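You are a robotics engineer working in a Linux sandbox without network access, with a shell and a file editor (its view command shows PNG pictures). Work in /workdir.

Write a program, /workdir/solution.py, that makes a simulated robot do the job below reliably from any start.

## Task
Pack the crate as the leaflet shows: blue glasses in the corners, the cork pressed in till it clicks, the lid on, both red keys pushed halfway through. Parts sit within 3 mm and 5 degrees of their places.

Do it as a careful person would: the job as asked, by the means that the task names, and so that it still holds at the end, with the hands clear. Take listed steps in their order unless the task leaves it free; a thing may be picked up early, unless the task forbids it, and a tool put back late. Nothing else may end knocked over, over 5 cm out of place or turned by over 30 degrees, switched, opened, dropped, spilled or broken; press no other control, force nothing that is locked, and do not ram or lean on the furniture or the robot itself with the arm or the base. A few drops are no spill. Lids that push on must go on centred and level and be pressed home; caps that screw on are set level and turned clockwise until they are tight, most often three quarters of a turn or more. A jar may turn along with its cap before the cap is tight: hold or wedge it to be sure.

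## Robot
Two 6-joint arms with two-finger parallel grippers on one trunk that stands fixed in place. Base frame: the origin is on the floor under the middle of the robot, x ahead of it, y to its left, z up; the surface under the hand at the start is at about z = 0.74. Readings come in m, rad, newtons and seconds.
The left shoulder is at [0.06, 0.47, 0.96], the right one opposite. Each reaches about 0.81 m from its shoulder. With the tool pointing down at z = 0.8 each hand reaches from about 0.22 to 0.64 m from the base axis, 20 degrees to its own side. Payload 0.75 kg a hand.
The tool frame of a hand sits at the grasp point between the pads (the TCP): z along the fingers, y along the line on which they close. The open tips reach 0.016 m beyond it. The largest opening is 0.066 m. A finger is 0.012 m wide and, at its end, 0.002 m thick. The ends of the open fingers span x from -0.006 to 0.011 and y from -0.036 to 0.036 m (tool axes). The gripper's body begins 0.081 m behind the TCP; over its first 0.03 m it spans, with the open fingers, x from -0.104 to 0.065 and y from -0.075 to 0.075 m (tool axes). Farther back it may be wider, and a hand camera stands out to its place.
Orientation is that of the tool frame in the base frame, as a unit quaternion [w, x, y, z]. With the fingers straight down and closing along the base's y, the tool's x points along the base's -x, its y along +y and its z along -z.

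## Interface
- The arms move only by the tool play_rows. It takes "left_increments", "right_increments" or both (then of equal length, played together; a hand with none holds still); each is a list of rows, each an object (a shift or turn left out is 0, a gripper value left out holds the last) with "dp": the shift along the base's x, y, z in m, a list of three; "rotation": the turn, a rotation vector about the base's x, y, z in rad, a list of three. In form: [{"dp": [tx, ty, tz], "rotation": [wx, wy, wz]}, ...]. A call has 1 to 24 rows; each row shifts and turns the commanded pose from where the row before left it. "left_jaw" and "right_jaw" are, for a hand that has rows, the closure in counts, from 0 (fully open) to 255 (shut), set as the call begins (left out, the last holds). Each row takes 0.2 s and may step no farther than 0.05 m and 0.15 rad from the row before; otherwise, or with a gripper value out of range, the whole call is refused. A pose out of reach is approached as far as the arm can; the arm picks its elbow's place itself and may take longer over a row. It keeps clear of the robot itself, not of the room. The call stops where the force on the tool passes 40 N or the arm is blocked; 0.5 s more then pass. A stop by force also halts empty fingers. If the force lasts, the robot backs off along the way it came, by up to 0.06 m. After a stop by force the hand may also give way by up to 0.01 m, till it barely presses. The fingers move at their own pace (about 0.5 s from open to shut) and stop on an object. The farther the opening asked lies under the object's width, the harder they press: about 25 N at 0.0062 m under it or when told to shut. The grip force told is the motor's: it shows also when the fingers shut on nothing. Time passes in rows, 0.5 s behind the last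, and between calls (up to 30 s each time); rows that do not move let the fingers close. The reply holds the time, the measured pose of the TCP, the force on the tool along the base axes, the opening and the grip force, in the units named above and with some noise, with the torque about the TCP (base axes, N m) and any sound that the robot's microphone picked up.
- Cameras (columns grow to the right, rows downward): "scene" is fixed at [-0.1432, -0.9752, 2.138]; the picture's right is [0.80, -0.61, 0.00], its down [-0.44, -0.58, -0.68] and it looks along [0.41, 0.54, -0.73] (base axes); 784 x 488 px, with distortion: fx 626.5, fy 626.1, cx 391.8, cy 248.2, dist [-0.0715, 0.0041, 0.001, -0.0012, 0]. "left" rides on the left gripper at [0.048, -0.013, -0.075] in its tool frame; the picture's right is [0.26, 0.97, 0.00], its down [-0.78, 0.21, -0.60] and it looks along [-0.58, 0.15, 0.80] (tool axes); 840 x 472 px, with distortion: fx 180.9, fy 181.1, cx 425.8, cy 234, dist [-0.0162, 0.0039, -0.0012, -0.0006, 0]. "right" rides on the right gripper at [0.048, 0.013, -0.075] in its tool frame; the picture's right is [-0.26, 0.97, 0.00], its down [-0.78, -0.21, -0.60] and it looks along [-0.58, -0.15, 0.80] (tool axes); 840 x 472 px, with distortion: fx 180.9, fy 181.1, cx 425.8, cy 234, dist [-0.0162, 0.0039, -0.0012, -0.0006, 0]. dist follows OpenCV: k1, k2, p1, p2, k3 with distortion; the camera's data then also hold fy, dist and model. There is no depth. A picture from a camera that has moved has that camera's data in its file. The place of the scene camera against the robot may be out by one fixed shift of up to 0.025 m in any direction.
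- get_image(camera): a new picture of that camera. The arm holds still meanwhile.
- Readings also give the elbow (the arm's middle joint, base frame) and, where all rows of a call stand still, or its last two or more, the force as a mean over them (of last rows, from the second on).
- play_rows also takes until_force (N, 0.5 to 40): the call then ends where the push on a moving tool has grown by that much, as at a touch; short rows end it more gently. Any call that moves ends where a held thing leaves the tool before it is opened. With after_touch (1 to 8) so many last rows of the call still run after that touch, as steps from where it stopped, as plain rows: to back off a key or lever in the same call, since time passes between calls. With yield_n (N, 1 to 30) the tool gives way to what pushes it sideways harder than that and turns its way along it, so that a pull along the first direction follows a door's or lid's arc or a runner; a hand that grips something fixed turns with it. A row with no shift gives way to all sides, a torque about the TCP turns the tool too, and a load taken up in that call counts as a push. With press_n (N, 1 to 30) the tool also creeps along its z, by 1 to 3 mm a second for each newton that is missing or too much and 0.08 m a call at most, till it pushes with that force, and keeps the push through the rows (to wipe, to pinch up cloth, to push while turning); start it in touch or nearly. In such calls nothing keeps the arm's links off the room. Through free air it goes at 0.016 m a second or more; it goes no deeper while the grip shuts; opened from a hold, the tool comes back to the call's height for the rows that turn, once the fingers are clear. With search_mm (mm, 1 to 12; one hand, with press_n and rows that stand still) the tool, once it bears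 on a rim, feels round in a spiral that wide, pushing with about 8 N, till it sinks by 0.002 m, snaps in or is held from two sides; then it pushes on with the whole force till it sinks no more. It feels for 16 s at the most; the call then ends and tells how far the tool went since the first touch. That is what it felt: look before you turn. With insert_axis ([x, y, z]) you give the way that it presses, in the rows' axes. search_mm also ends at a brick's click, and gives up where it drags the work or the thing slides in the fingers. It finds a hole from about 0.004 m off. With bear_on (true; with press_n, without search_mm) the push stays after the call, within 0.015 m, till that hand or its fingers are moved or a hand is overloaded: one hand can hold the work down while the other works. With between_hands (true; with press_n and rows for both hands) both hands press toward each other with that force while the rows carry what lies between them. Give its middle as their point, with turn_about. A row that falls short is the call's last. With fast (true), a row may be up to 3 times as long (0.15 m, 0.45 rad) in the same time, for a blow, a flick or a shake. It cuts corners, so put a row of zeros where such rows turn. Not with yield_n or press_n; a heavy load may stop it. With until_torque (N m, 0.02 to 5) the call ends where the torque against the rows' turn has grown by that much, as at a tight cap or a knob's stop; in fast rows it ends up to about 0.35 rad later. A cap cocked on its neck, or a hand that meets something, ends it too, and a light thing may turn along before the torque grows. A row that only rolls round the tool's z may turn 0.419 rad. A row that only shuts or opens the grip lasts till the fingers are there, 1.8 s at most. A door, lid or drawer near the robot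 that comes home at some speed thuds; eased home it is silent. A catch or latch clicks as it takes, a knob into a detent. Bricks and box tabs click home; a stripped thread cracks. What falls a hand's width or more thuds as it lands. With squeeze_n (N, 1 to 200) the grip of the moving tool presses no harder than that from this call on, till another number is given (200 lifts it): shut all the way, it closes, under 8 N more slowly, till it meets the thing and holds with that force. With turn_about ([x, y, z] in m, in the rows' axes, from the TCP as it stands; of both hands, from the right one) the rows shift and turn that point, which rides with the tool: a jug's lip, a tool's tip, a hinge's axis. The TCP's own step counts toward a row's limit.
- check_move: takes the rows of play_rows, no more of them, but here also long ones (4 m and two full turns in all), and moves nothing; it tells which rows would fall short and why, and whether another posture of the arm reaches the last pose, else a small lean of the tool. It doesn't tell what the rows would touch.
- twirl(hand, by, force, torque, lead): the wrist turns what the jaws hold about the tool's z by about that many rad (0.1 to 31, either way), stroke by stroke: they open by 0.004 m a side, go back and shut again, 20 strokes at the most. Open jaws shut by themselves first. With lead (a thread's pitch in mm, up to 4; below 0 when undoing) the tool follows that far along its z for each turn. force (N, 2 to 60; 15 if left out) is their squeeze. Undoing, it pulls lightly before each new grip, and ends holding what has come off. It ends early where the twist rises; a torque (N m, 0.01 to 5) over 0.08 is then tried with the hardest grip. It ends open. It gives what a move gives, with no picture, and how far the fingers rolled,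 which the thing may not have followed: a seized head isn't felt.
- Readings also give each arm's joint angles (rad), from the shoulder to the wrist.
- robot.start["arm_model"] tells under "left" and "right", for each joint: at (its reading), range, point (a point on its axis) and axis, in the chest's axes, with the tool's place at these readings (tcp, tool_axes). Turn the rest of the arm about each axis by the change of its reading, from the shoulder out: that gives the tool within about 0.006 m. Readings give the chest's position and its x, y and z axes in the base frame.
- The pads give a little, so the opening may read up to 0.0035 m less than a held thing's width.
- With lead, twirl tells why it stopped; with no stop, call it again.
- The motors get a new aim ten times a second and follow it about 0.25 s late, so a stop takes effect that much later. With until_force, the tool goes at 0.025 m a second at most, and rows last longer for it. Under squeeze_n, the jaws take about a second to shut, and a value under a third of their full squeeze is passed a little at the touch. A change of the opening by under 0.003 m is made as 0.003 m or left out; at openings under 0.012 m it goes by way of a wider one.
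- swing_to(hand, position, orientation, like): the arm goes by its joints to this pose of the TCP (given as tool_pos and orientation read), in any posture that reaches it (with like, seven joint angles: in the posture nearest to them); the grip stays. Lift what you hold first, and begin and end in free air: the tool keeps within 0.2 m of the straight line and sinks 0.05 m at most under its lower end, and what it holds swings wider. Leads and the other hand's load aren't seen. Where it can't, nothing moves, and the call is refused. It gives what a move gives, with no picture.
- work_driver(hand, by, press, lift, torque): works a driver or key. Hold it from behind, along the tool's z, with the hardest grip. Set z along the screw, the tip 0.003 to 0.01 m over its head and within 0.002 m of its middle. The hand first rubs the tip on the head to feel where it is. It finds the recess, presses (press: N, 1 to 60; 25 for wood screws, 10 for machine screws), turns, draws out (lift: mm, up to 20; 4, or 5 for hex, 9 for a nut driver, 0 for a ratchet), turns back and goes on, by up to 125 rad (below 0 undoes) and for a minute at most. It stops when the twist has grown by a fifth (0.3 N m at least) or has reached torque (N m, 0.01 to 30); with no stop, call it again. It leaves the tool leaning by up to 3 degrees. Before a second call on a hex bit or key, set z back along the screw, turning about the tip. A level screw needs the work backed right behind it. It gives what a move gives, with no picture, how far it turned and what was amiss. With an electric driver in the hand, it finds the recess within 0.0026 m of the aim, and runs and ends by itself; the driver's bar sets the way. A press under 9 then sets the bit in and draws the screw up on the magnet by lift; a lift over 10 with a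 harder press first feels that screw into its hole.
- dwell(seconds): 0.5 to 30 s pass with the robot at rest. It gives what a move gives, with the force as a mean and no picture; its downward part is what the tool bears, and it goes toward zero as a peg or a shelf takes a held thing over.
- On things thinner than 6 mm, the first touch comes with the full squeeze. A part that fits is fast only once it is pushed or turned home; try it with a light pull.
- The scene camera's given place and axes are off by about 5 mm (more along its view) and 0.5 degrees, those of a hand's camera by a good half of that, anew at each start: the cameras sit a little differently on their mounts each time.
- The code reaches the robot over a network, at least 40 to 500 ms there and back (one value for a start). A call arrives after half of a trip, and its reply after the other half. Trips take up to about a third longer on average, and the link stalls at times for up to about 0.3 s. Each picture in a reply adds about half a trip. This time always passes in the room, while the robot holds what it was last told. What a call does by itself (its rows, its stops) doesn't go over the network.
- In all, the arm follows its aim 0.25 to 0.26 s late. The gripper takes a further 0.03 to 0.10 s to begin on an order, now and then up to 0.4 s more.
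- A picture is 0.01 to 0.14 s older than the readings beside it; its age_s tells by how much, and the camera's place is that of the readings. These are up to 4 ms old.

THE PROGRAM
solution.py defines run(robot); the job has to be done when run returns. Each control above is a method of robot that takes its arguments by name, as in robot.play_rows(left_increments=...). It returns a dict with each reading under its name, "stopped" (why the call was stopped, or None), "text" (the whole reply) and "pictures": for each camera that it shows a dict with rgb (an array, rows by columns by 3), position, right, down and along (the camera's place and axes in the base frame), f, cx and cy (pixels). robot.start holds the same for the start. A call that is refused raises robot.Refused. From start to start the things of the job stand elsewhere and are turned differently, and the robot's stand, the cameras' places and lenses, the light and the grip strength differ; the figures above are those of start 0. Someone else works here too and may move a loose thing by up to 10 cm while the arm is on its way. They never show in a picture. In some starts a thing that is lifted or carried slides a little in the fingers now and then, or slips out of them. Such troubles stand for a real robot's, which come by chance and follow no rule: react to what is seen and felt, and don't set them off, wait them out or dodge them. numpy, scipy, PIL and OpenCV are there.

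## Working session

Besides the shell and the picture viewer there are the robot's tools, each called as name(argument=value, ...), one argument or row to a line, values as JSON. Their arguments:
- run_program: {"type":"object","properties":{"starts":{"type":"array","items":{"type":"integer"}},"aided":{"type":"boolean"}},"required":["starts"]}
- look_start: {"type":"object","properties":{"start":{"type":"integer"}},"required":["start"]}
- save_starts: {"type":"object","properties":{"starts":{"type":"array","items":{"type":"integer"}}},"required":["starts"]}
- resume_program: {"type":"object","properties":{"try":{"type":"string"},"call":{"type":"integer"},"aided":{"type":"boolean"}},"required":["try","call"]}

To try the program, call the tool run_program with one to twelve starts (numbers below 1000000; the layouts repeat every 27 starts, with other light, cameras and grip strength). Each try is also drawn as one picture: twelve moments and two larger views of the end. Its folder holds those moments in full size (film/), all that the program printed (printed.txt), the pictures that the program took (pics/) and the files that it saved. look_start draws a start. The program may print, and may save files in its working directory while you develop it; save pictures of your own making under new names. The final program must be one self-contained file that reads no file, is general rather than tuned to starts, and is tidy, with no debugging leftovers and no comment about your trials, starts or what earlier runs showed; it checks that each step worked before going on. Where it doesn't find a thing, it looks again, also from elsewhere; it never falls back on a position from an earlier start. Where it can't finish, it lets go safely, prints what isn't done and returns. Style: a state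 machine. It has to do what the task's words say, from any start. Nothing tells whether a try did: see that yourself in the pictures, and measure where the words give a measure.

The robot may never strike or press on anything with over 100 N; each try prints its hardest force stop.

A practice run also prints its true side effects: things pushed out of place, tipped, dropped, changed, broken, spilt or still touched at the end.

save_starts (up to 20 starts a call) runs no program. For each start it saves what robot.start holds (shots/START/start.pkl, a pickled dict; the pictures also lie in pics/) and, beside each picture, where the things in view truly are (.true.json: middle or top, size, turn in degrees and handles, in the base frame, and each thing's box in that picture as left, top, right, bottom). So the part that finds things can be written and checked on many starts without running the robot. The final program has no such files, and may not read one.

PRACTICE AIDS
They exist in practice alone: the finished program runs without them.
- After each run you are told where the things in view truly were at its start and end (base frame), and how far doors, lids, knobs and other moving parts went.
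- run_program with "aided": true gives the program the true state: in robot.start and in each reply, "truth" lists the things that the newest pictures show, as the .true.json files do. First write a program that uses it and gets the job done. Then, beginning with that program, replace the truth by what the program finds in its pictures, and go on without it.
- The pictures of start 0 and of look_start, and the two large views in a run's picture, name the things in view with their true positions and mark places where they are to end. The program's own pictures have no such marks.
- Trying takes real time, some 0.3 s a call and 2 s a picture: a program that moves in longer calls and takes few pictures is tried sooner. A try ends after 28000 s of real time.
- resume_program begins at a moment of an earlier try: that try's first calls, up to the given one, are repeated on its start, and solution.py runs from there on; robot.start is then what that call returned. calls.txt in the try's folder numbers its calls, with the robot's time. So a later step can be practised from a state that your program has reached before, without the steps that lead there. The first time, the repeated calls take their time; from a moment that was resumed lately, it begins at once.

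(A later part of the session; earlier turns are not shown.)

```bash
cd /workdir && cat src/c_view.py src/e_arm.py
```

```text
# ---------------------------------------------------------------- pictures


Tint = namedtuple("Tint", "hue width saturation value")


class Picture:
    """Colours, and the fields that are worked out from them."""

    def __init__(self, colour):
        self.colour = colour
        self._fields = {}

    def sample(self, pixels, image=None):
        """Colours at an array of rows by columns of pixels."""
        pixels = pixels.astype(np.float32)
        image = self.colour if image is None else image
        return cv2.remap(image, pixels[..., 0], pixels[..., 1], cv2.INTER_LINEAR, borderMode=cv2.BORDER_REPLICATE)

    def stain(self, tint):
        """How much each pixel has a tint, from 0 to 1."""
        if tint not in self._fields:
            if "hsv" not in self._fields:
                self._fields["hsv"] = cv2.cvtColor(self.colour, cv2.COLOR_RGB2HSV)
            hue, saturation, value = np.moveaxis(self._fields["hsv"], 2, 0)
            match = np.minimum.reduce([(tint.width - abs(wrap(hue - tint.hue, 360))) / (0.4 * tint.width),
                                       (saturation - tint.saturation) / 0.12, (value - tint.value) / 0.04])
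            self._fields[tint] = (match + 0.5).clip(0, 1).astype(np.float32)
        return self._fields[tint]

    def grain(self, blur):
        """The direction of the picture's edges as a doubled angle, blurred."""
        if 0 not in self._fields:
            level = self.colour.mean(2, keepdims=True) + 0.12
            dx = cv2.Sobel(self.colour, -1, 1, 0, scale=1 / 8) / level
            dy = cv2.Sobel(self.colour, -1, 0, 1, scale=1 / 8) / level
            xx, yy, xy = (dx * dx).sum(2), (dy * dy).sum(2), (dx * dy).sum(2)
            self._fields[0] = np.dstack([xx - yy, 2 * xy]) / (xx + yy + 0.05**2)[..., None]
        if blur not in self._fields:
            self._fields[blur] = cv2.GaussianBlur(self._fields[0], (0, 0), blur) * max(1.0, 0.8 * blur)
        return self._fields[blur]


class View(Picture):
    """A picture with its lens. `pose` is the camera's place, as well as it is known."""

    def __init__(self, data):
        self.rgb = np.asarray(data["rgb"])
        self.focal = np.array([data["f"], data.get("fy", data["f"])], float)
        self.centre = np.array([data["cx"], data["cy"]], float)
        self.lens = np.array(data.get("dist", np.zeros(5)), float)
        u, _, v = np.linalg.svd(np.array([data["right"], data["down"], data["along"]], float).T)
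        self.pose = frame(data["position"], u @ v)
        self.limits = np.array(self.rgb.shape[1::-1]) - 1
        self.screens = []
        super().__init__(self._balanced())

    def _balanced(self):
        """The picture scaled so that the room's grey is neutral and 0.5 bright."""
        colour = self.rgb.astype(np.float32)
        few = colour[::6, ::6].reshape(-1, 3)
        grey = np.ones(3)
        for spread in (0.3, 0.2, 0.12):
            scaled = few / grey * grey.mean()
            top = scaled.max(1) + 1
            plain = scaled[top - scaled.min(1) < spread * top]
            if len(plain) > 50:
                light = plain.sum(1)
                low, high = np.percentile(light, (60, 90))
                grey = plain[(light >= low) & (light <= high)].mean(0) * grey / grey.mean()
        return cv2.GaussianBlur(colour * (0.5 / grey).astype(np.float32), (0, 0), 0.6)

    def project(self, points):
        """Pixels of points given in the camera's axes."""
        depth = np.maximum(points[..., 2], 1e-4)
        x, y = (points[..., 0] / depth).clip(-4, 4), (points[..., 1] / depth).clip(-4, 4)
        k1, k2, p1, p2, k3 = self.lens.tolist()
        r2 = x * x + y * y
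        radial = 1 + r2 * (k1 + r2 * (k2 + r2 * k3))
        u = x * radial + 2 * p1 * x * y + p2 * (r2 + 2 * x * x)
        v = y * radial + p1 * (r2 + 2 * y * y) + 2 * p2 * x * y
        return np.stack([u * float(self.focal[0]) + float(self.centre[0]), v * float(self.focal[1]) + float(self.centre[1])], -1)

    def pixels(self, points):
        """Pixels of points given in the room's axes."""
        return self.project(apply(inverse(self.pose), points))

    def rays(self, pixels):
        """Lines of sight in the camera's axes."""
        matrix = np.array([[self.focal[0], 0, self.centre[0]], [0, self.focal[1], self.centre[1]], [0, 0, 1]])
        pixels = np.asarray(pixels, float).reshape(-1, 1, 2)
        plain = cv2.undistortPointsIter(pixels, matrix, self.lens, None, None, (3, 30, 1e-8))[:, 0]
        return np.c_[plain, np.ones(len(plain))]

    def on_level(self, pixels, height):
        """Where lines of sight meet a level plane."""
        rays = self.rays(pixels) @ self.pose[:3, :3].T
        return self.pose[:3, 3] + rays * (height - self.pose[2, 3]) / np.minimum(rays[:, 2:], -1e-6)

    def shows(self, points, others=()):
        """Which points, in the camera's axes, lie in the picture and not behind the hands or other shapes."""
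        pixels = self.project(points)
        good = (points[:, 2] > 0.01) & (pixels >= 3).all(1) & (pixels <= self.limits - 3).all(1)
        for shapes, margin in ((self.screens, 1.2 * MM), (others, -0.25 * MM)):
            for shape, pose in shapes:
                back = inverse(pose)
                good[good] = ~shape.hides(back[:3, 3], apply(back, points[good]), margin)
        return good


class Trace:
    """Points along the visible edges of a shape in one view, and the picture's edges near them."""

    def __init__(self, view, shape, seen, others=(), spacing=5.0):
        """`seen` is the shape's pose in the camera's axes; `others` are shapes with such poses."""
        self.view, self.shape = view, shape
        eye = inverse(seen)[:3, 3]
        edges = shape.outline(eye)
        lengths = np.linalg.norm(edges[:, 1] - edges[:, 0], axis=1)
        ranges = np.linalg.norm(edges.mean(1) - eye, axis=1)
        counts = np.clip(np.round(lengths / ranges * view.focal[0] / spacing), lengths > 0, 40).astype(int)
        index = np.repeat(np.arange(len(edges)), counts)
        share = np.concatenate([(np.arange(n) + 0.5) / n for n in counts])
        points = edges[index, 0] + share[:, None] * (edges[index, 1] - edges[index, 0])
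        good = view.shows(apply(seen, points), others)
        if shape.opaque:
            good[good] = ~shape.hides(eye, points[good], -0.25 * MM)
        self.index, self.share, self.points = index[good], share[good], points[good]
        self.ahead = self.points + 0.5 * MM * unit(edges[self.index, 1] - edges[self.index, 0])
        self.count = len(self.points)

    def locate(self, seen):
        self.origin = self.view.project(apply(seen, self.points))
        self.tangent = unit(self.view.project(apply(seen, self.ahead)) - self.origin)
        self.normal = self.tangent[:, ::-1] * (1, -1)

    def scores(self, poses, blur):
        """How well the picture's edges run along the points, for many poses at once."""
        pixels = self.view.project(spread_out(poses, np.r_[self.points, self.ahead]))
        origin = pixels[:, :self.count]
        along = unit(pixels[:, self.count:] - origin)
        grain = self.view.sample(origin, self.view.grain(blur))
        match = grain[..., 0] * (along[..., 1] ** 2 - along[..., 0] ** 2) - grain[..., 1] * 2 * along[..., 0] * along[..., 1]
        return (match.clip(-0.2, 0.8) * ((origin > 0) & (origin < self.view.limits)).all(2)).mean(1)

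    def search(self, seen, reach):
        """Finds the steps of colour that lie across each point, within reach."""
        self.locate(seen)
        offsets = np.arange(-reach - 1.5, reach + 1.6, 0.5)
        line = self.origin[:, None] + offsets[:, None] * self.normal[:, None]
        profile = sum(self.view.sample(line + k * self.tangent[:, None]) for k in (-1.5, -0.5, 0.5, 1.5)) / 4
        slope = np.linalg.norm(profile[:, 2:] - profile[:, :-2], axis=2)
        before, here, after = slope[:, :-2], slope[:, 1:-1], slope[:, 2:]
        strength = here / (profile[:, 2:-2].mean(2) + 0.12)
        strength = np.where((here >= before) & (here > after), strength**2 / (strength**2 + 0.07**2), 0)
        spots = offsets[2:-2] + 0.25 * (before - after) / np.minimum(before - 2 * here + after, -1e-9)
        best = np.argsort(-strength, axis=1)[:, :6]
        self.spots = np.take_along_axis(spots, best, 1).clip(-reach - 1, reach + 1)
        self.strength = np.take_along_axis(strength, best, 1)
        self.strength[self.strength < 0.08] = 0
        self.weight = np.ones(self.count)
        for a, b in cKDTree(self.origin).query_pairs(3.5):
            gap = abs((self.origin[a] - self.origin[b]) @ self.normal[a])
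            if self.index[a] != self.index[b] and 0.4 < gap < 2.2 and abs(self.tangent[a] @ self.tangent[b]) > 0.9:
                self.weight[[a, b]] = 0.15

    def offsets(self, seen):
        return ((self.view.project(apply(seen, self.points)) - self.origin) * self.normal).sum(1)

    def pull(self, offsets, width):
        """For each point, how far the likely step lies from it, and how sure that is."""
        gaps = self.spots - offsets[:, None]
        odds = self.strength * np.exp(-0.5 * (gaps / width) ** 2)
        total = odds.sum(1)
        return (odds * gaps).sum(1) / (total + 1e-9), self.weight * total / (total + 0.15)


class Patch:
    """Points that should have a shape's tint in one view, and points round it that should not."""

    def __init__(self, view, shape, tint, seen, others=()):
        self.view, self.image = view, view.stain(tint)
        inner, outer = shape.cloud
        eye = inverse(seen)[:3, 3]
        outer = outer[~shape.hides(eye, eye + 3 * (outer - eye), 0.006 * size(eye))][:70]
        self.inner, self.outer = (points[view.shows(apply(seen, points), others)] for points in (inner, outer))
        self.share = len(self.inner) / len(inner)

    def means(self, poses):
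        """The mean tint inside and outside, for many poses at once."""
        return [self.view.sample(self.view.project(spread_out(poses, points)), self.image).mean(1)
                if len(points) > 3 else np.zeros(len(poses)) for points in (self.inner, self.outer)]


def spread_out(poses, points):
    """The points under each of many poses."""
    return (points @ poses[:, :3, :3].transpose(0, 2, 1) + poses[:, None, :3, 3]).astype(np.float32)


def hunt(sights, spread, tint=None, count=500):
    """Searches for the six numbers x at which shapes best match pictures; gives a few, best first.

    A sight is (view, shape, outer, inner, others): the shape's pose in the camera's axes is outer x inner.
    """
    random = np.random.default_rng(count)
    traces = [(Trace(view, shape, outer @ inner, others, 9.0), outer, inner) for view, shape, outer, inner, others in sights]
    traces = [entry for entry in traces if entry[0].count >= 3]
    patches = [(Patch(view, shape, tint, outer @ inner, others), outer, inner) for view, shape, outer, inner, others in sights if tint]
    steps = random.normal(size=(2 * count, 6)) * spread
    steps[0] = 0
    for blur, shrink, colour in ((4, 0.35, 0.6), (2.5, 0.17, 0.4), (1.6, 0.08, 0.3), (1.1, 0, 0.2)):
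        moves = np.tile(np.eye(4), (len(steps), 1, 1))
        moves[:, :3, :3], moves[:, :3, 3] = Rotation.from_rotvec(steps[:, 3:]).as_matrix(), steps[:, :3]
        score = -0.002 * ((steps / spread) ** 2).sum(1)
        for trace, outer, inner in traces:
            score += trace.scores(outer @ moves @ inner, blur) * trace.count / sum(t.count for t, _, _ in traces)
        for patch, outer, inner in patches:
            inside, outside = patch.means(outer @ moves @ inner)
            score += colour * (inside - 0.7 * outside) * patch.share / (sum(p.share for p, _, _ in patches) + 1e-6)
        best = steps[np.argsort(-score)[:count // 20]]
        steps = np.r_[best, best[random.integers(len(best), size=count)] + random.normal(size=(count, 6)) * spread * shrink]
    return best


class Fit:
    """Fits numbers, each with a prior spread about zero, so that shapes lie on a picture's edges.

    `scene(x)` lists (view, shape, pose in that camera's axes, other shapes that may hide it).
    """

    def __init__(self, scene, spread, start=None):
        self.scene, self.spread = scene, np.array(spread, float)
        self.x = np.zeros(len(self.spread)) if start is None else np.array(start, float)
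        self.support, self.count, self.supports = 0.0, 0, []
        self.covariance = np.diag(self.spread**2)

    def refine(self, reaches=(6, 3)):
        for reach in reaches:
            parts = self.scene(self.x)
            traces = [Trace(view, shape, seen, others) for view, shape, seen, others in parts]
            used = [k for k, trace in enumerate(traces) if trace.count >= 3]
            if not used:
                self.support, self.count, self.supports, self.traces = 0.0, 0, [0.0] * len(parts), traces
                return self
            for k in used:
                traces[k].search(parts[k][2], reach)

            def offsets(x):
                now = self.scene(x)
                return [traces[k].offsets(now[k][2]) for k in used]

            base = np.concatenate(offsets(self.x))
            slopes = np.array([(np.concatenate(offsets(self.x + step)) - base) * 100 for step in np.diag(self.spread) / 100]).T
            for width in np.geomspace(max(reach / 2, 0.8), max(reach / 8, 0.6), 7):
                pulls = [traces[k].pull(offset, width) for k, offset in zip(used, offsets(self.x))]
                gaps, weights = (np.concatenate(part) for part in zip(*pulls))
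                weighted = slopes.T * weights / (1.5 * width) ** 2
                normal = weighted @ slopes + np.eye(len(self.x))
                self.x = self.x + self.spread * np.linalg.solve(normal, weighted @ gaps - self.x / self.spread)
        self.covariance = np.linalg.inv(normal) * np.outer(self.spread, self.spread)
        self.supports = [0.0] * len(parts)
        for k, (_, weight) in zip(used, pulls):
            self.supports[k] = weight.sum() / traces[k].weight.sum()
        self.traces, self.count = traces, len(weights)
        self.support = weights.sum() / sum(traces[k].weight.sum() for k in used)
        return self
# ---------------------------------------------------------------- arms

UPPER_ARM, ELBOW_OFFSET, FOREARM, WRIST = 0.30594, 0.1974, 0.3, 0.1997
JOINT_LOW = np.array([-3.0, -1.7, 0.3, -2.6, 0.15, -2.9])
JOINT_HIGH = np.array([3.0, 1.205, 3.0, 2.6, 2.1, 2.9])
TURNABOUT = np.array([1, 1, 3, 2, 2, 2]) * MM
STIFFNESS = np.array([240, 240, 200, 140, 140, 100])
FULL_OPENING = 0.066
FLICK = np.array([0, 0, 0, 0, 0, 0.017])  # more than the dead band of the robot's own solver, which then solves anew


def about_z(angle):
    c, s = np.cos(angle), np.sin(angle)
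    return np.array([[c, -s, 0], [s, c, 0], [0, 0, 1]])


def about_y(angle):
    c, s = np.cos(angle), np.sin(angle)
    return np.array([[c, 0, s], [0, 1, 0], [-s, 0, c]])


def pointing(heading, lean=0.0, roll=0.0):
    """Tool axes: fingers down, leaning towards the heading, then rolled about themselves."""
    return about_z(heading) @ about_y(np.pi - lean) @ about_z(roll)


class Arm:
    """One arm. It takes and gives true poses; the motors' readings and soft joints stay inside."""

    def __init__(self, robot, hand):
        self.robot, self.hand = robot, hand
        self.side = 1 if hand == "left" else -1
        self.shoulder = np.array([0.06, 0.47 * self.side, 0.96])
        self.signs = np.array([-1, 1, 1, -1, 1, -1]) if hand == "left" else np.ones(6)
        self.errors = np.zeros(9)
        axes = np.array([[0.256 * self.side, 0.96666, 0], [-0.7759, 0.20527 * self.side, -0.5965], [-0.5765, 0.1531 * self.side, 0.8026]])
        self.mount = frame((0.048, -0.013 * self.side, -0.075), turn(turn_of(axes.T)))
        self.learnt = np.zeros((2, 6))
        self.slack = np.zeros(6)
        self.aim = self.view = None
        self.calls = 0  # since the robot's aim was last known exactly; it drifts a little with each
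        self.heard = ""
        self._read(robot.start)
        self.told_mount = inverse(self._forward(self.joints)) @ View(robot.start["pictures"][hand]).pose

    # -- kinematics

    def _forward(self, joints):
        waist = about_z(joints[0])
        forearm = waist @ about_y(joints[1] + joints[2])
        axes = forearm @ about_z(joints[3]) @ about_y(joints[4]) @ about_z(joints[5])
        upper = waist @ about_y(joints[1] + ELBOW_OFFSET)[:, 2]
        return frame(self.shoulder + UPPER_ARM * upper + FOREARM * forearm[:, 2] + WRIST * axes[:, 2], axes)

    def _jacobian(self, joints, point=(0, 0, 0)):
        here = self._forward(joints) @ frame(point)
        return np.array([difference(self._forward(joints + step) @ frame(point), here) for step in np.eye(6) * 1e-5]).T / 1e-5

    def pose_at(self, joints, errors=None):
        """The tool's true pose at these readings; `errors` are joint offsets and the stand's shift."""
        errors = self.errors if errors is None else errors
        return shifted(self._forward(joints + errors[:6]), errors[6:])

    @property
    def pose(self):
        return self.pose_at(self.joints)

    def stretch(self, pose):
        """Distance from the shoulder to the wrist."""
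        return size(pose[:3, 3] - WRIST * pose[:3, 2] - self.shoulder - self.errors[6:])

    def solve(self, pose, reach=0.603):
        """The readings at which the tool truly has this pose, or None."""
        wrist = pose[:3, 3] - WRIST * pose[:3, 2] - self.shoulder - self.errors[6:]
        span = size(wrist)
        if not 0.12 < span < reach:
            return None
        waist, slope = np.arctan2(wrist[1], wrist[0]), np.arccos(wrist[2] / span)
        upper = slope - np.arccos((UPPER_ARM**2 + span**2 - FOREARM**2) / (2 * UPPER_ARM * span)) - ELBOW_OFFSET
        fore = slope + np.arccos((FOREARM**2 + span**2 - UPPER_ARM**2) / (2 * FOREARM * span))
        rest = (about_z(waist) @ about_y(fore)).T @ pose[:3, :3]
        angles = np.arctan2(rest[1, 2], rest[0, 2]), np.arccos(np.clip(rest[2, 2], -1, 1)), np.arctan2(rest[2, 1], -rest[2, 0])
        joints = np.array([waist, upper, fore - upper, *angles]) - self.errors[:6]
        return joints if (joints > JOINT_LOW).all() and (joints < JOINT_HIGH).all() else None

    def strain(self, pose):
        """How awkward a pose is: 0 for an easy one, infinite for one out of reach."""
        joints, stretch = self.solve(pose, 0.6), self.stretch(pose)
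        if joints is None or stretch < 0.27 or joints[4] < 0.25:
            return np.inf
        excess = [(stretch - 0.56) / 0.025, (0.38 - stretch) / 0.05, (0.9 - joints[4]) / 0.4, (abs(joints[5]) - 1.6) / 1.0]
        return (np.clip(excess, 0, None) ** 2).sum()

    def heading(self, point):
        return np.arctan2(point[1] - self.shoulder[1], point[0] - self.shoulder[0])

    # -- soft joints

    def _read(self, reply):
        joints = np.delete(reply[self.hand + "_joint angles"], 2) * self.signs
        miss = reply[self.hand + "_tool_pos"] - self._forward(joints)[:3, 3]
        self.joints = joints + np.linalg.pinv(self._jacobian(joints)[:3], 0.05) @ miss
        self.opening = reply[self.hand + "_grip_width"]
        self.force = np.array(reply[self.hand + "_force"])
        self.heard += str(reply.get("heard") or "")
        self.reply = reply

    def _lag(self, joints, slack):
        """How far the aim must lead each joint; `slack` is -1 or 1 for a joint that moves that way."""
        forearm = FOREARM * np.sin(joints[1] + joints[2])
        wrist = UPPER_ARM * np.sin(joints[1] + ELBOW_OFFSET) + forearm
        back = np.array([-2.7, -3.6 - 85 * wrist, -6.6 - 25 * forearm, -2.5, -5, -3]) * MM + self.learnt[0]
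        ahead = np.array([2.9, 8 - 25 * wrist, 1, 2.3, 1, 3.2]) * MM + self.learnt[1]
        return (back + ahead) / 2 + slack * (ahead - back) / 2

    def _send(self, aims, **options):
        """Plays the aims as rows, split where one would be too long."""
        rows = []
        for aim in aims:
            step = difference(self._forward(aim), self._forward(self.aim))
            count = int(max(size(step[:3]) / 0.049, size(step[3:]) / 0.147)) + 1
            rows += [{"dp": (step[:3] / count).tolist(), "rotation": (step[3:] / count).tolist()}] * count
            self.aim = aim
        for first in range(0, len(rows), 24):
            self._read(self.robot.play_rows(**{self.hand + "_increments": rows[first:first + 24]}, **options))
            self.calls += 1
            if self.reply["stopped"]:
                self.slack = np.zeros(6)
                self.aim = self.joints + self._lag(self.joints, self.slack)
                raise Trouble(f"the {self.hand} arm was stopped: {self.reply['stopped']}")

    def follow(self, path, free=True):
        """Goes along a list of readings, leading each joint by its lag."""
        before, aims, travel = self.joints, [], np.zeros(6)
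        extra = self.aim - before - self._lag(before, self.slack)
        for joints in path:
            step = joints - before
            travel = np.where(step * travel < 0, 0, travel) + step
            slack = (self.slack + step / TURNABOUT).clip(-1, 1)
            if not aims and abs(slack - self.slack)[1] > 0.7:
                aims += [before + self._lag(before, 0.85 * slack) + extra] * 2
            extra = extra * np.exp(-abs(step) / 0.04)
            self.slack, before = slack, joints
            aims.append(joints + self._lag(joints, slack) + extra)
        self._send(aims + aims[-1:])
        self.short = size(difference(self.pose_at(path[-1]), self.pose)[:3])
        if self.short > 0.025:
            self.swing(self.joints)
            raise Trouble(f"the {self.hand} arm fell short")
        if free and abs(travel[1]) > 0.05:
            self.learnt[int(travel[1] > 0), 1] += 0.4 * np.clip(path[-1][1] - self.joints[1], -0.02, 0.02)

    def line(self, pose, pace=0.015, free=True):
        """Moves the tool straight to a pose, by `pace` a row."""
        here = self.pose
        step = difference(pose, here)
        count = int(max(size(step[:3]) / pace, size(step[3:]) / (5 * pace))) + 1
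        path = [self.solve(stepped(here, step * (k + 1) / count), 0.6055) for k in range(count)]
        if any(joints is None for joints in path):
            raise Trouble(f"the {self.hand} arm cannot go straight there")
        self.follow(path, free)

    def sweep(self, start, goal):
        """Readings on the way between two sets of them, eased at both ends."""
        step = difference(self.pose_at(goal), self.pose_at(start))
        count = int(max(size(step[:3]) / 0.028, size(step[3:]) / 0.1, size(goal - start) / 0.13)) + 2
        share = np.arange(1, count + 1) / count
        return list(start + np.outer(share - np.sin(2 * np.pi * share) / 14, goal - start))

    def creep(self, pose, point, across=0.9 * MM, lever=0.03):
        """Comes down onto a pose in small steps, unless held up, while the wrist takes out the sideways miss at a point of the tool."""
        scale, owed = np.array([1, 1, 0.1]), 0
        for _ in range(12):
            here = self.pose @ frame(point)
            miss = difference(pose @ frame(point), here)
            if miss[2] > -1.2 * MM and size(miss[:2]) + lever * abs(miss[5]) < across or owed > 8 * MM:
                break
            slopes = self._jacobian(self.joints + self.errors[:6], point)
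            onward = np.r_[miss[:2] * (size(miss[:2]) > 3 * MM), np.clip(miss[2] + 0.8 * MM, -2.5 * MM, 0), 0, 0, 0]
            step = np.linalg.solve(slopes.T @ slopes + 0.02**2 * np.eye(6), slopes.T @ onward)
            wrist, wanted = slopes[[0, 1, 5], 3:] * scale[:, None], (miss - onward)[[0, 1, 5]] * scale
            step[3:] += 0.6 * np.linalg.solve(wrist.T @ wrist + 0.03**2 * np.eye(3), wrist.T @ wanted).clip(-0.02, 0.02)
            aim = self.aim + step
            self._send([aim - FLICK, aim, aim])
            owed = max(owed + apply(self.pose, point)[2] - here[2, 3] - onward[2], 0)
            across += 0.05 * MM

    def press(self, force, point):
        """Bears straight down at a point of the tool for a moment."""
        rest = self.aim
        give = -force * self._jacobian(self.joints + self.errors[:6], point)[2] / STIFFNESS
        self._send([rest + give * share for share in (*np.arange(1, 9) / 8, 1, 1, 1, 0.6, 0.3, 0, 0)])

    def swing(self, joints):
        """Lets the robot swing the arm through free air, which also makes its aim known."""
        aim = joints + self._lag(joints, 0)
        pose, like = self._forward(aim), np.insert(aim * self.signs, 2, 0)
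        quaternion = np.roll(Rotation.from_matrix(pose[:3, :3]).as_quat(), 1)
        self._read(self.robot.swing_to(hand=self.hand, position=pose[:3, 3].tolist(), orientation=quaternion.tolist(), like=like.tolist()))
        self.aim, self.slack, self.calls = aim, np.zeros(6), 0

    def jaws(self, opening):
        counts = int(np.clip(round(255 * (1 - opening / FULL_OPENING)), 0, 255))
        self._send([self.aim] * 4, **{self.hand + "_jaw": counts})

    def grips(self, width):
        return -4 * MM < self.opening - width < 3.5 * MM

    # -- camera

    def look(self):
        view = View(self.robot.get_image(camera=self.hand)["pictures"][self.hand])
        crept = difference(view.pose @ inverse(self.told_mount), self._forward(self.joints))
        self.joints = self.joints + np.linalg.pinv(self._jacobian(self.joints), 0.01) @ crept
        self.view = self.place_view(view, self.joints, self.opening)
        return view

    def place_view(self, view, joints, opening):
        """Gives a view its camera's pose, as far as the arm's errors are known by now."""
        view.arm, view.joints, view.opening = self, joints, opening
        view.pose = self.pose_at(joints) @ self.mount
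        view.screens = [(fingers(round(opening / MM)), inverse(self.mount))]
        return view
```

```bash
cd /workdir && cat src/f_calib.py src/g_world.py
```

```text
# ---------------------------------------------------------------- calibration

Sighting = namedtuple("Sighting", "arm joints seen root landmark")


def refit(sights, spread, starts, reaches=(6, 3, 2.5)):
    """The best edge fit of a hunt's sights from several starting points."""
    def scene(x):
        return [(view, shape, outer @ nudge(x) @ inner, others) for view, shape, outer, inner, others in sights]
    fits = [Fit(scene, spread, start).refine(reaches[:-1]) for start in starts]
    return max(fits, key=lambda fit: fit.support).refine(reaches[-1:])


def measure_mount(arm, views):
    """Finds where the camera truly sits on the gripper, from the fingers in its pictures."""
    shape = marked_fingers(arm.opening)
    for view in views:
        view.screens = []
    sights = [(view, shape, inverse(arm.mount), np.eye(4), ()) for view in views]
    spread = np.r_[[3 * MM] * 3, [0.25 * DEG] * 3]
    fit = refit(sights, spread, hunt(sights, spread)[[0, 4, 12]])
    if fit.support > 0.45:
        lopsided = np.array([0.25 * MM, -0.35 * MM * arm.side, 0, -0.05 * DEG * arm.side, -0.2 * DEG, 0])
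        arm.mount = nudge(lopsided) @ inverse(nudge(fit.x)) @ arm.mount
    return fit


class Calibration:
    """Finds both arms' joint offsets from their pictures of things that stand level and still."""

    SPREAD = np.r_[np.array([1, 1, 1, 4, 4, 4]) * DEG, [10 * MM] * 3]

    def __init__(self, arms):
        self.arms, self.sightings, self.landmarks = arms, [], []

    def locate(self, view, shape, pose, spread, tint=None, others=()):
        """A sighting's numbers: the shape's pose in the camera's axes, and the root of its weight."""
        pivot = inverse(view.arm.mount)
        sights = [(view, shape, pivot, inverse(view.pose @ pivot) @ pose, others)]
        fit = refit(sights, 2 * spread + np.r_[[4 * MM] * 3, [2 * DEG] * 3], hunt(sights, spread, tint)[[0, 8]])
        floor = np.diag(np.r_[[0.4 * MM] * 3, [0.1 * DEG] * 3] ** 2)
        root = np.linalg.cholesky(np.linalg.inv(fit.covariance + floor)).T
        return nudge(fit.x) @ sights[0][3], root, fit

    def add(self, view, seen, root):
        """Enters a sighting of the newest landmark."""
        self.sightings.append(Sighting(view.arm, view.joints, seen, root, len(self.landmarks) - 1))
        self.solve()

    def solve(self):
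        arms = list(self.arms)

        def places(x):
            return [stepped(pose, [*step[:2], 0, 0, 0, step[2]]) for pose, step in zip(self.landmarks, x[18:].reshape(-1, 3))]

        def misses(x):
            poses = places(x)
            errors = {arm: x[9 * k:9 * k + 9] for k, arm in enumerate(arms)}
            gaps = [s.root @ difference(inverse(s.arm.pose_at(s.joints, errors[s.arm])) @ poses[s.landmark] @ inverse(s.seen), np.eye(4))
                    for s in self.sightings]
            return np.r_[np.ravel(gaps), x[:18] / np.tile(self.SPREAD, 2), x[18:]]

        start = np.r_[arms[0].errors, arms[1].errors, np.zeros(3 * len(self.landmarks))]
        result = least_squares(misses, start, x_scale=0.01, loss="soft_l1", f_scale=2.0, max_nfev=15)
        self.landmarks = places(result.x)
        for k, arm in enumerate(arms):
            arm.errors = result.x[9 * k:9 * k + 9]
# ---------------------------------------------------------------- what stands on the table

WOOD, BROWN = Tint(29, 14, 0.27, 0.12), Tint(19, 18, 0.14, 0.08)
RED, GREEN, BLUE, ORANGE = Tint(3, 11, 0.38, 0.15), Tint(130, 22, 0.3, 0.1), Tint(228, 22, 0.25, 0.15), Tint(22, 14, 0.42, 0.25)


def resting(shape, vector):
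    """The pose in which a shape, turned by a rotation vector, touches a level top with its middle over the origin."""
    pose = frame(rotation=turn(vector))
    return shifted(pose, -apply(pose, shape.middle) * (1, 1, 0) - apply(pose, shape.vertices)[:, 2].min() * EZ)


class Kind:
    """A sort of thing. `period` is the turn after which it looks the same, 0 if round; `rests` are its ways to lie.

    `proof` is the least support of its edges, and the least share of its tint, at which it counts as found.
    """

    def __init__(self, name, shape, tint, period, rests=(), wobble=0.7 * DEG, proof=(0.44, 0), tight=False, square=False):
        self.name, self.shape, self.tint, self.period = name, shape, tint, period
        self.wobble, self.proof, self.tight = wobble, proof, tight
        self.quarters = [flat(0, 0, 0, yaw) for yaw in np.arange(0, period - 1e-6 if square else 1, np.pi / 2)]
        self.rests = [resting(shape, vector) for vector in ((0, 0, 0), *rests)]


class Kinds:
    crate = Kind("crate", CRATE, WOOD, np.pi, square=True)
    rack = Kind("rack", RACK, WOOD, 2 * np.pi, square=True)
    tray = Kind("tray", TRAY, None, np.pi)
    leaflet = Kind("leaflet", LEAFLET, None, 2 * np.pi)
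    slots_up = Kind("divider with its slots up", SLOTS_UP, None, np.pi, wobble=2 * DEG, proof=(0.64, 0), tight=True)
    slots_down = Kind("divider with its slots down", SLOTS_DOWN, None, np.pi, wobble=2 * DEG, proof=(0.64, 0), tight=True)
    flask = Kind("flask", FLASK, GREEN, 0, wobble=8 * DEG)
    corked = Kind("corked flask", CORKED, GREEN, 0, wobble=4 * DEG)
    cork = Kind("cork", CORK, BROWN, 0, wobble=4 * DEG, proof=(0.57, 0.7))
    blue = Kind("blue glass", GLASS, BLUE, 0)
    orange = Kind("orange glass", GLASS, ORANGE, 0)
    lid = Kind("lid", LID, WOOD, np.pi, proof=(0.58, 0), tight=True, square=True)
    key = Kind("key", KEY, RED, np.pi, [(0, np.pi / 2, 0)], 7 * DEG, (0.56, 0.88))


class Thing:
    """One thing, at a pose relative to what carries it: an arm, another thing or the room."""

    def __init__(self, kind, local, parent=None):
        self.kind, self.shape, self.local, self.parent = kind, kind.shape, local, parent
        self.grasp = None  # how it was last taken
        self.place = None  # the place in the crate that it fills

    @property
    def pose(self):
        return self.local if self.parent is None else self.parent.pose @ self.local

    @property
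    def middle(self):
        return apply(self.pose, self.shape.middle)

    def put(self, pose, parent=None):
        self.local, self.parent = pose if parent is None else inverse(parent.pose) @ pose, parent


def in_view(view, things):
    """Things as shapes with poses in a camera's axes."""
    back = inverse(view.pose)
    return [(thing.shape, back @ thing.pose) for thing in things]


Match = namedtuple("Match", "pose support tint count view")


def merit(match):
    return match.support * min(match.tint + 0.3, 1)


class Chart(Picture):
    """The table seen from straight above, pieced together from views."""

    CELL, CORNER, CELLS = 3 * MM, np.array([0.15, -0.66]), (250, 440)

    def __init__(self, views, level=TABLE + 16 * MM):
        self.places = self.CORNER + self.CELL * np.moveaxis(np.indices(self.CELLS), 0, -1)
        points = np.dstack([self.places, np.full(self.CELLS, level)]).reshape(-1, 3)
        colour, total = np.full((len(points), 3), 5e-7), np.full(len(points), 1e-6)
        for view in views:
            seen = apply(inverse(view.pose), points)
            weight = ((view.pose[2, 3] - level) / (seen * seen).sum(1)) ** 4
            good = weight > 0.5
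            good[good] = view.shows(seen[good])
            colour += (weight * good)[:, None] * view.sample(view.project(seen).reshape(*self.CELLS, 2)).reshape(-1, 3)
            total += weight * good
        super().__init__((colour / total[:, None]).reshape(*self.CELLS, 3).astype(np.float32))

    def footprint(self, points, middle, cells):
        """The outline of points, filled, in a picture whose corner lies at `middle` less half its size."""
        image = np.zeros(cells, np.uint8)
        corners = ((points[:, :2] - middle) / self.CELL + np.array(cells) // 2)[:, ::-1]
        cv2.fillConvexPoly(image, cv2.convexHull((corners * 16).round().astype(np.int32)), 255, cv2.LINE_AA, 4)
        return image.astype(np.float32) / 255

    def seeds(self, kind, rest, taken, count):
        """Poses at which the chart has the kind's tint and outline, away from the taken things."""
        period = kind.period or 2 * np.pi * (rest[2, 2] < 0.9)
        yaws = np.arange(0, period + 1e-9 * (period == 0), 10 * DEG)
        free = np.ones(self.CELLS, np.float32)
        for thing in taken:
            free *= 1 - self.footprint(apply(thing.pose, thing.shape.vertices), self.places[self.CELLS[0] // 2, self.CELLS[1] // 2], self.CELLS)
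        stain, grain, scores = self.stain(kind.tint) * free, self.grain(0.7) * free[..., None], []
        for yaw in yaws:
            inner = self.footprint(apply(flat(0, 0, 0, yaw) @ rest, kind.shape.vertices), 0, [2 * int(kind.shape.radius / self.CELL) + 13] * 2)
            outer = cv2.dilate(inner, np.ones((9, 9))) - cv2.dilate(inner, np.ones((3, 3)))
            rim = Picture(np.dstack([inner] * 3)).grain(0.7)
            rim = rim / np.linalg.norm(rim, axis=2).sum()
            scores.append(cv2.filter2D(stain, -1, inner / inner.sum() - 0.6 * outer / outer.sum())
                          + sum(cv2.filter2D(grain[..., k], -1, 1.5 * rim[..., k]) for k in range(2)))
        scores, seeds = np.array(scores), []
        while len(seeds) < count and scores.max() > 0.3:
            k, row, column = np.unravel_index(scores.argmax(), scores.shape)
            seeds.append(flat(*self.places[row, column], yaw=yaws[k]) @ rest)
            near = np.linalg.norm(self.places - self.places[row, column], axis=2) < 0.8 * kind.shape.radius
            scores[:, near] = 0
        return seeds


class World:
    """The things that have been found."""

    def __init__(self):
        self.things = []

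    def all(self, *kinds):
        return [thing for thing in self.things if thing.kind in kinds]

    def one(self, kind):
        return next(iter(self.all(kind)), None)

    def add(self, kind, pose, parent=None):
        self.things.append(Thing(kind, pose, parent))
        return self.things[-1]

    def apart_from(self, *things):
        return [thing for thing in self.things if thing not in things]

    def load(self, arm):
        return next((thing for thing in self.things if thing.parent is arm), None)

    def missing(self, places):
        """How many things of each kind have yet to be found for these places, the largest kinds first."""
        kinds = sorted({place.kind for place in places}, key=lambda kind: (-kind.shape.radius, kind.name))
        counts = {kind: sum(place.kind is kind for place in places) - sum(not thing.place for thing in self.all(kind)) for kind in kinds}
        return {kind: count for kind, count in counts.items() if count > 0}

    def under(self, point):
        """The crate or the rack, if a point lies over it."""
        return next((base for base in self.all(Kinds.crate, Kinds.rack) if (abs(apply(inverse(base.pose), point)[:2]) < base.shape.high[:2]).all()), None)

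    def whole(self, thing, without=None):
        """A thing and those that sit tightly in it, and a kind for what they make together."""
        group = [thing] + [other for other in self.things if other.parent is thing and other.kind.tight and other is not without]
        kind = copy(thing.kind)
        if group[1:]:
            kind.shape = joined([(thing.shape, np.eye(4))] + [(other.shape, other.local) for other in group[1:]])
        return group, kind

    def match(self, kind, pose, views, spread, others, most=4):
        """Fits a thing near a pose to the views that show it best."""
        centre = frame(apply(pose, kind.shape.middle))
        sights = []
        for view in views:
            back, around = inverse(view.pose), in_view(view, others)
            share = view.shows(apply(back @ pose, kind.shape.cloud[0]), around).mean()
            if share > 0.15:
                sights.append((share / size(centre[:3, 3] - view.pose[:3, 3]) ** 2, (view, kind.shape, back @ centre, inverse(centre) @ pose, around)))
        sights = [sight for _, sight in sorted(sights, key=lambda entry: -entry[0])[:most]]
        if not sights:
            return Match(pose, 0.0, 0.0, 0, None)
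        fit = refit(sights, 1.5 * spread, hunt(sights, spread, kind.tint, 300)[[0, 6]], (4, 2.5, 2))
        pose = centre @ nudge(fit.x) @ inverse(centre) @ pose
        tint = 1.0
        if kind.tint:
            patches = [(Patch(view, shape, kind.tint, outer @ nudge(fit.x) @ inner, around), outer @ nudge(fit.x) @ inner) for view, shape, outer, inner, around in sights]
            tint = np.average([patch.means(seen[None])[0][0] for patch, seen in patches], weights=[patch.share + 1e-6 for patch, _ in patches])
        return Match(pose, fit.support, tint, fit.count, sights[0][0])

    def candidates(self, kind, chart, views, count, others, hints=(), rough=False):
        """Matches of a kind at hinted poses or apart from other things, best first. Rough views are uncalibrated, and used singly."""
        big = kind.shape.radius > 0.05
        taken = [thing for thing in others if (big or thing.kind not in (Kinds.rack, Kinds.tray)) and not isinstance(thing.parent, Arm)]
        spread = np.array([7 * MM, 7 * MM, 2.5 * MM, kind.wobble, kind.wobble, 6 * DEG if kind.period else 0.1 * DEG])
        spread += rough * np.array([2 * MM, 2 * MM, 5 * MM, 2.5 * DEG, 2.5 * DEG, 0])
        most = 1 if rough else 4
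        matches = [self.match(kind, hint, views, spread, others, most) for hint in hints]
        for rest in kind.rests if kind.tint else ():
            for seed in chart.seeds(kind, rest, taken, count):
                seed[2, 3] += TRAY_FLOOR * MM * (kind.shape is GLASS) + BOARD * MM * (not big and bool(self.under(seed[:3, 3])))
                matches += [self.match(kind, seed @ quarter, views, spread, others, most) for quarter in kind.quarters]
        if matches and kind.quarters[1:]:
            best = max(matches, key=merit)
            matches += [self.match(kind, best.pose @ quarter, views, spread / 2, others, most) for quarter in kind.quarters]
        return sorted(matches, key=merit, reverse=True)
```

```bash
cd /workdir && cat src/h_plan.py
```

```text
# ---------------------------------------------------------------- grasps and plans

CRUISE = TABLE + 0.13
Grasp = namedtuple("Grasp", "pose held width opening cost")
Place = namedtuple("Place", "kind pose entry")
Plan = namedtuple("Plan", "cost arm thing grasp goal place")


def grasps_at(points, headings, leans, width, opening, cost=0.0, twist=0.0, base=np.eye(4)):
    """Tool poses in a thing's axes, and its pose in the tool's once the fingers have shut and turned it by `twist`.

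    Lengths are in millimetres and angles in degrees.
    """
    def tool(point, heading, lean):
        axes = pointing(heading * DEG, lean * DEG)
        return base @ frame(np.array(point) * MM - axes @ PAD, axes)

    return [Grasp(tool(point, heading + twist, lean), inverse(tool(point, heading, lean)), width * MM, opening * MM, cost + ((lean - 5) / 25) ** 2)
            for point, heading, lean in product(points, headings, leans)]


def grasps_of(thing, rough=False):
    """The ways to hold a thing; rough ones only serve to move it somewhere handier."""
    kind, all_round = thing.kind, range(0, 360, 15)
    if kind is Kinds.key:
        upright = thing.pose[2, 2] > 0.7
        if not rough:
            return grasps_at([(0, -17, 0), (0, 17, 0)], (90, -90), range(-20, 50, 10), 12, 30) if upright else []
        base = np.eye(4) if upright else frame(rotation=about_y(-np.pi / 2))
        grasps = grasps_at([(0, 0, 2)], (0, 180), range(-40, 55, 5), 54, 66, 0.5, base=base)
        for twist in range(-45, 46, 15):
            grasps += grasps_at([(0, 0, 0)], (90, -90), range(0, 55, 5), 12 if upright else 16, 32 + abs(twist) / 3, (twist / 25) ** 2, twist, base)
        return grasps
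    if kind is Kinds.crate:
        return grasps_at([(-85.5, 0, 39), (85.5, 0, 39)], (90, -90), range(0, 45, 10), 9, 28)
    if kind is Kinds.rack:
        return grasps_at([(x, 0, 17) for x in RACK_SLOTS], (90, -90), range(0, 35, 10), 16, 28)
    if kind is Kinds.lid:
        return [grasp for twist, along in product(range(-36, 37, 12), (-10, 0, 10))
                for grasp in grasps_at([(along, 0, 23)], (0, 180), range(0, 54, 4), 18, 40 + abs(twist) / 2, (twist / 15) ** 2 + abs(along) / 4, twist)]
    if kind in (Kinds.flask, Kinds.corked):
        return grasps_at([(0, 0, 52.5)], all_round, range(0, 25, 10), 24.8, 44)
    if kind is Kinds.cork:
        return grasps_at([(0, 0, 15)], all_round, range(0, 45 if rough else 25, 10), 24.8, 42)
    if kind.shape is GLASS:
        return grasps_at([(0, 0, 58)], all_round, range(0, 45, 10), 41, 56)
    return grasps_at([(0, 0, 30)], (90, -90), range(-20, 45, 10), 3, 20)


def places_in_crate():
    """What goes where, in the leaflet's order. `entry` leads from a place to where the part comes free."""
    def place(kind, x, y, z, entry, yaw=0.0):
        return Place(kind, flat(x * MM, y * MM, z * MM, yaw), np.array(entry) * MM)

    over_walls = (0, 0, WALL_TOP - FLOOR)
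    return [*(place(Kinds.slots_up, a * PITCH / 2, 0, FLOOR, over_walls) for a in (1, -1)),
            *(place(Kinds.slots_down, 0, a * PITCH / 2, FLOOR, over_walls, np.pi / 2) for a in (-1, 1)),
            place(Kinds.flask, 0, 0, FLOOR, over_walls),
            place(Kinds.cork, 0, 0, FLOOR + CORK_SEAT, (0, 0, 8)),
            *(place(Kinds.blue, a * PITCH, b * PITCH, FLOOR, over_walls) for b, a in product((1, -1), repeat=2)),
            *(place(Kinds.orange, a * PITCH, b * PITCH, FLOOR, over_walls) for a, b in ((0, 1), (1, 0), (0, -1), (-1, 0))),
            place(Kinds.lid, 0, 0, POST_SHOULDER, (0, 0, POST_TOP - POST_SHOULDER)),
            *(place(Kinds.key, 0, a * TENON, LID_TOP + 8, (0, -a * 35, 0)) for a in (-1, 1))]


def alike(kind, pose):
    """The poses in which a thing fills the same place."""
    return [pose @ flat(0, 0, 0, yaw) for yaw in np.arange(0, 2 * np.pi - 1e-6, kind.period or 15 * DEG)]


def gap(shape, pose, other, other_pose, most):
    """The distance between two shapes, up to `most`."""
    between = inverse(pose) @ other_pose
    if size(apply(between, other.middle) - shape.middle) < shape.radius + other.radius + most:
        for solid, points in ((shape, apply(between, other.wire)), (other, apply(inverse(between), shape.wire))):
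            points = points[((points > solid.low - most) & (points < solid.high + most)).all(1)]
            if len(points):
                most = min(most, solid.distance(points).min())
    return most


def clearance(tool, opening, things, level=TABLE, most=8 * MM):
    """The room round a hand. Its body must keep farther off than its fingers."""
    for shape, spare in ((fingers(round(opening / MM)), 0), (HAND_BODY, 6 * MM)):
        most = min(most, apply(tool, shape.vertices)[:, 2].min() - level - 2 * spare + 2 * MM)
        for thing in things:
            if most > 0:
                most = gap(shape, tool, thing.shape, thing.pose, most + spare) - spare
    return most


def upward(tool):
    """The way up that keeps a thing midway between the fingers."""
    return unit(EZ - tool[2, 1] * tool[:3, 1])


def release_opening(grasp):
    return min(max(grasp.width + 7 * MM, 14 * MM), FULL_OPENING)


class Planner:
    """Picks the arm and the grasp by which a thing gets to one of several poses with the most ease and room."""

    def __init__(self, arms, world):
        self.arms, self.world = arms, world
        self.shunned = []  # arms and tool poses with which a grasp has failed

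    def station(self, arm, tool, opening, offsets, things, level=TABLE):
        """The cost of being at a pose and at some offsets from it."""
        poses = [shifted(tool, offset) for offset in ((0, 0, 0), *offsets)]
        strain = max(arm.strain(pose) for pose in poses)
        room = min(clearance(pose, opening, things, level) for pose in poses) if np.isfinite(strain) else 0
        return strain + (8 * MM / room - 1) if room > 1.2 * MM else np.inf

    def pick(self, arm, thing, grasp):
        """The cost of getting the fingers round a thing."""
        tool = thing.pose @ grasp.pose
        if gap(HAND_BODY, tool, thing.shape, thing.pose, 4 * MM) < 4 * MM:
            return np.inf
        others, turned = self.world.apart_from(thing), tool @ grasp.held
        jostles = size(difference(turned, thing.pose)[3:]) > DEG and any(
            gap(thing.shape, turned, other.shape, other.pose, 2 * MM) < 2 * MM for other in others if other is not thing.parent)
        level = min(apply(thing.pose, thing.shape.vertices)[:, 2].min(), TABLE)
        return self.station(arm, tool, grasp.opening, [0.03 * upward(tool)], others, level) + 4 * jostles

    def plan(self, thing, goals, place=None, rough=False):
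        """The best plan, or None. `goals` are pairs of a pose and its own cost."""
        held, options = thing.parent in self.arms, []
        if held:
            options.append((0, 0, thing.parent, thing.grasp._replace(held=thing.local)))
        for arm, grasp in product(self.arms, () if held else grasps_of(thing, rough)):
            tool = thing.pose @ grasp.pose
            cost = grasp.cost + sum(2 for other, pose in self.shunned if other is arm and size(difference(pose, tool)[3:]) < 25 * DEG)
            if not self.world.load(arm):
                options.append((cost + arm.strain(tool), cost, arm, grasp))
        others = [other for other in self.world.apart_from(thing) if other.parent is not thing]
        entry = self.world.one(Kinds.crate).pose[:3, :3] @ place.entry if place else np.zeros(3)
        way_in = [entry + 0.025 * EZ, entry] + [entry / 3, entry * 2 / 3] * bool(size(entry) > 2 * entry[2])
        best, known = Plan(np.inf, *[None] * 5), {}
        for bound, cost, arm, grasp in sorted(options, key=lambda option: option[0]):
            if bound >= best.cost:
                break
            cost += 0 if held else self.pick(arm, thing, grasp)
            back = inverse(grasp.held)
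            for goal, extra in goals:
                if cost + extra < best.cost:
                    end = goal @ back
                    key = (arm, grasp.width, (end.round(3) + 0.0).tobytes())
                    if key not in known:
                        known[key] = self.station(arm, end, release_opening(grasp), way_in, others)
                    if cost + extra + known[key] < best.cost:
                        best = Plan(cost + extra + known[key], arm, thing, grasp, goal, place)
        return best if best.arm else None


# ---------------------------------------------------------------- getting about


class Pilot:
    """Moves the hands over the things on the table, and takes pictures."""

    def __init__(self, arms, world):
        self.arms, self.world = arms, world

    def other(self, arm):
        return self.arms[self.arms[0] is arm]

    def parts(self, arm, pose):
        """The hand and its load as shapes, with the tool at a pose."""
        load = self.world.load(arm)
        return [(fingers(round(arm.opening / MM)), pose), (HAND_BODY, pose)] + ([(load.shape, pose @ load.local)] if load else [])

    def lowest(self, arm, pose):
        """The lowest point of the hand and its load, which may hang a little askew."""
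        load = self.world.load(arm)
        heights = [apply(at, shape.vertices)[:, 2].min() for shape, at in self.parts(arm, pose)]
        return min(*heights, heights[-1] - 0.1 * load.shape.radius if load else np.inf)

    def room(self, arm, pose, most):
        """The distance from a hand and its load to the other hand and the leaflet."""
        other = self.other(arm)
        around = self.parts(other, other.pose) + [(thing.shape, thing.pose) for thing in self.world.all(Kinds.leaflet)]
        return min(gap(*part, *obstacle, most) for part in self.parts(arm, pose) for obstacle in around)

    def raised(self, arm, pose, reach=0.596):
        """A pose lifted clear of everything on the table, and drawn in where that takes it out of reach."""
        pose = shifted(pose, max(CRUISE - self.lowest(arm, pose), 0) * EZ)
        outward = unit((apply(pose, -WRIST * EZ) - arm.shoulder) * (1, 1, 0))
        return shifted(pose, -1.1 * max(arm.stretch(pose) - reach, 0) * outward)

    def rise(self, arm):
        pose = self.raised(arm, arm.pose)
        if pose[2, 3] > arm.pose[2, 3] + 8 * MM:
            arm.line(pose, 0.02)

    def route(self, arm, goal):
        """The readings on a way over to above the goal, and the room that it leaves."""
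        start, goal, routes = arm.pose, self.raised(arm, goal), []
        for via in ([], [start], [goal], [start, goal]):
            stops = [arm.solve(pose, 0.605) for pose in [self.raised(arm, pose, 0.48) for pose in via] + [goal]]
            if any(joints is None for joints in stops):
                continue
            path = [joints for a, b in zip([arm.joints] + stops, stops) for joints in arm.sweep(a, b)]
            lifted = [arm.solve(self.raised(arm, arm.pose_at(joints), 0.6), 0.605) for joints in path]
            path = [old if new is None or size(new - old) > 0.5 else new for old, new in zip(path, lifted)]
            routes.append((min(self.room(arm, arm.pose_at(joints), 25 * MM) for joints in path), path))
            if routes[-1][0] >= min(self.room(arm, start, 25 * MM), self.room(arm, goal, 25 * MM)) - 1 * MM:
                break
        return max(routes, key=lambda route: route[0], default=(0, None))

    def travel(self, arm, goal, insist=True):
        """Goes up, and over to above the goal; the other hand makes way if need be."""
        self.rise(arm)
        if arm.calls > 25:
            arm.swing(arm.joints)
        room, path = self.route(arm, goal)
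        if room < 10 * MM and insist:
            self.park(self.other(arm), False)
            room, path = self.route(arm, goal)
        if room <= 0:
            raise Trouble(f"there is no free way for the {arm.hand} hand")
        arm.follow(path)

    def home(self, arm):
        """The pose in which a hand waits; a load stays level."""
        lean = np.arccos(-arm.pose[2, 2]) if self.world.load(arm) else 10 * DEG
        return frame((0.39 + 0.1 * np.sin(lean - 10 * DEG), 0.45 * arm.side, 0.98), pointing(0, lean))

    def park(self, arm, insist=True):
        if size(difference(self.home(arm), arm.pose)[:3]) > 0.03:
            self.travel(arm, self.home(arm), insist)

    def viewpoint(self, arm, target, distance, turned=0.0, roll=0.0, aside=0.0):
        """A pose from which the camera sees a point, as steeply and from as near that distance as may be."""
        best = None
        for lean, factor, extra in product(np.arange(10, 55, 5) * DEG, (1, 1.13, 1.27, 1.42, 1.6), (0, -0.3, 0.3)):
            axes = pointing(arm.heading(target) + turned + extra, lean, roll)
            pose = frame(target - axes @ (arm.mount[:3, 3] + factor * distance * unit(np.array([-0.1, np.tan(aside), 1]))), axes)
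            cost = lean / (15 * DEG) + 6 * (factor - 1) + 2 * abs(extra) + 0.5 * arm.strain(pose)
            if cost < (best[0] if best else np.inf) and self.lowest(arm, pose) > CRUISE and self.room(arm, pose, 0.03) >= 0.03:
                best = cost, pose

    def post(self, arm, thing, tools):
        """Takes an idle hand to where it best sees what the other one holds at the first of some poses."""
        worker, view = self.other(arm), copy(arm.view)
        busy = [part for tool in tools for part in self.parts(worker, tool)]
        pose = tools[0] @ thing.local
        target = apply(pose, thing.shape.middle)
        hiding = busy[:2] + [(other.shape, other.pose) for other in self.world.things if size(other.middle - target) < 0.15 and other is not thing]
        view.screens = [(fingers(round(arm.opening / MM)), inverse(arm.mount))]
        own = unit(target - apply(tools[0], worker.mount[:3, 3]))

        def worth(tool):
            strain, back = arm.strain(tool), inverse(tool @ arm.mount)
            if strain > 3 or (abs(view.project(apply(back, target)) - view.centre + (0, 100)) > (330, 110)).any():
                return 0
            count = Trace(view, thing.shape, back @ pose, [(shape, back @ at) for shape, at in hiding], 4.0).count
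            return count * (1.1 - (own @ unit(target - inverse(back)[:3, 3])) ** 2) / (1 + 0.1 * strain)

        options = [(1.4 * worth(arm.pose), arm.pose)]
        for bearing, distance, aside, lean in product(np.arange(-150, 151, 20) * DEG, (0.17, 0.21, 0.25, 0.29), (-1, 0, 1), (15 * DEG, 40 * DEG)):
            bearing += arm.heading(target)
            axes = pointing(bearing + aside * 50 * DEG, lean)
            tool = self.raised(arm, frame(target - distance * about_z(bearing)[:, 0] - axes @ arm.mount[:3, 3], axes))
            options.append((worth(tool), tool))
        for value, tool in sorted(options, key=lambda option: -option[0]):
            if value > 0 and min(gap(*part, *obstacle, 0.035) for part in self.parts(arm, tool) for obstacle in busy) >= 0.035:
                if tool is options[0][1]:
                    return True
                room, path = self.route(arm, tool)
                if room >= 20 * MM:
                    arm.follow(path)
                    return True
        return False

    def look(self, arm):
        view, other = arm.look(), self.other(arm)
        view.screens += [(shape, inverse(view.pose) @ pose) for shape, pose in self.parts(other, other.pose)[:2]]
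        return view

    def look_at(self, arm, target, distance, *angles):
        """A list of one view of a point, or of none if no pose gives one."""
        self.park(self.other(arm))
        pose = self.viewpoint(arm, np.array(target), distance, *angles)
        if pose is None:
            return []
        self.travel(arm, pose)
        return [self.look(arm)]
```

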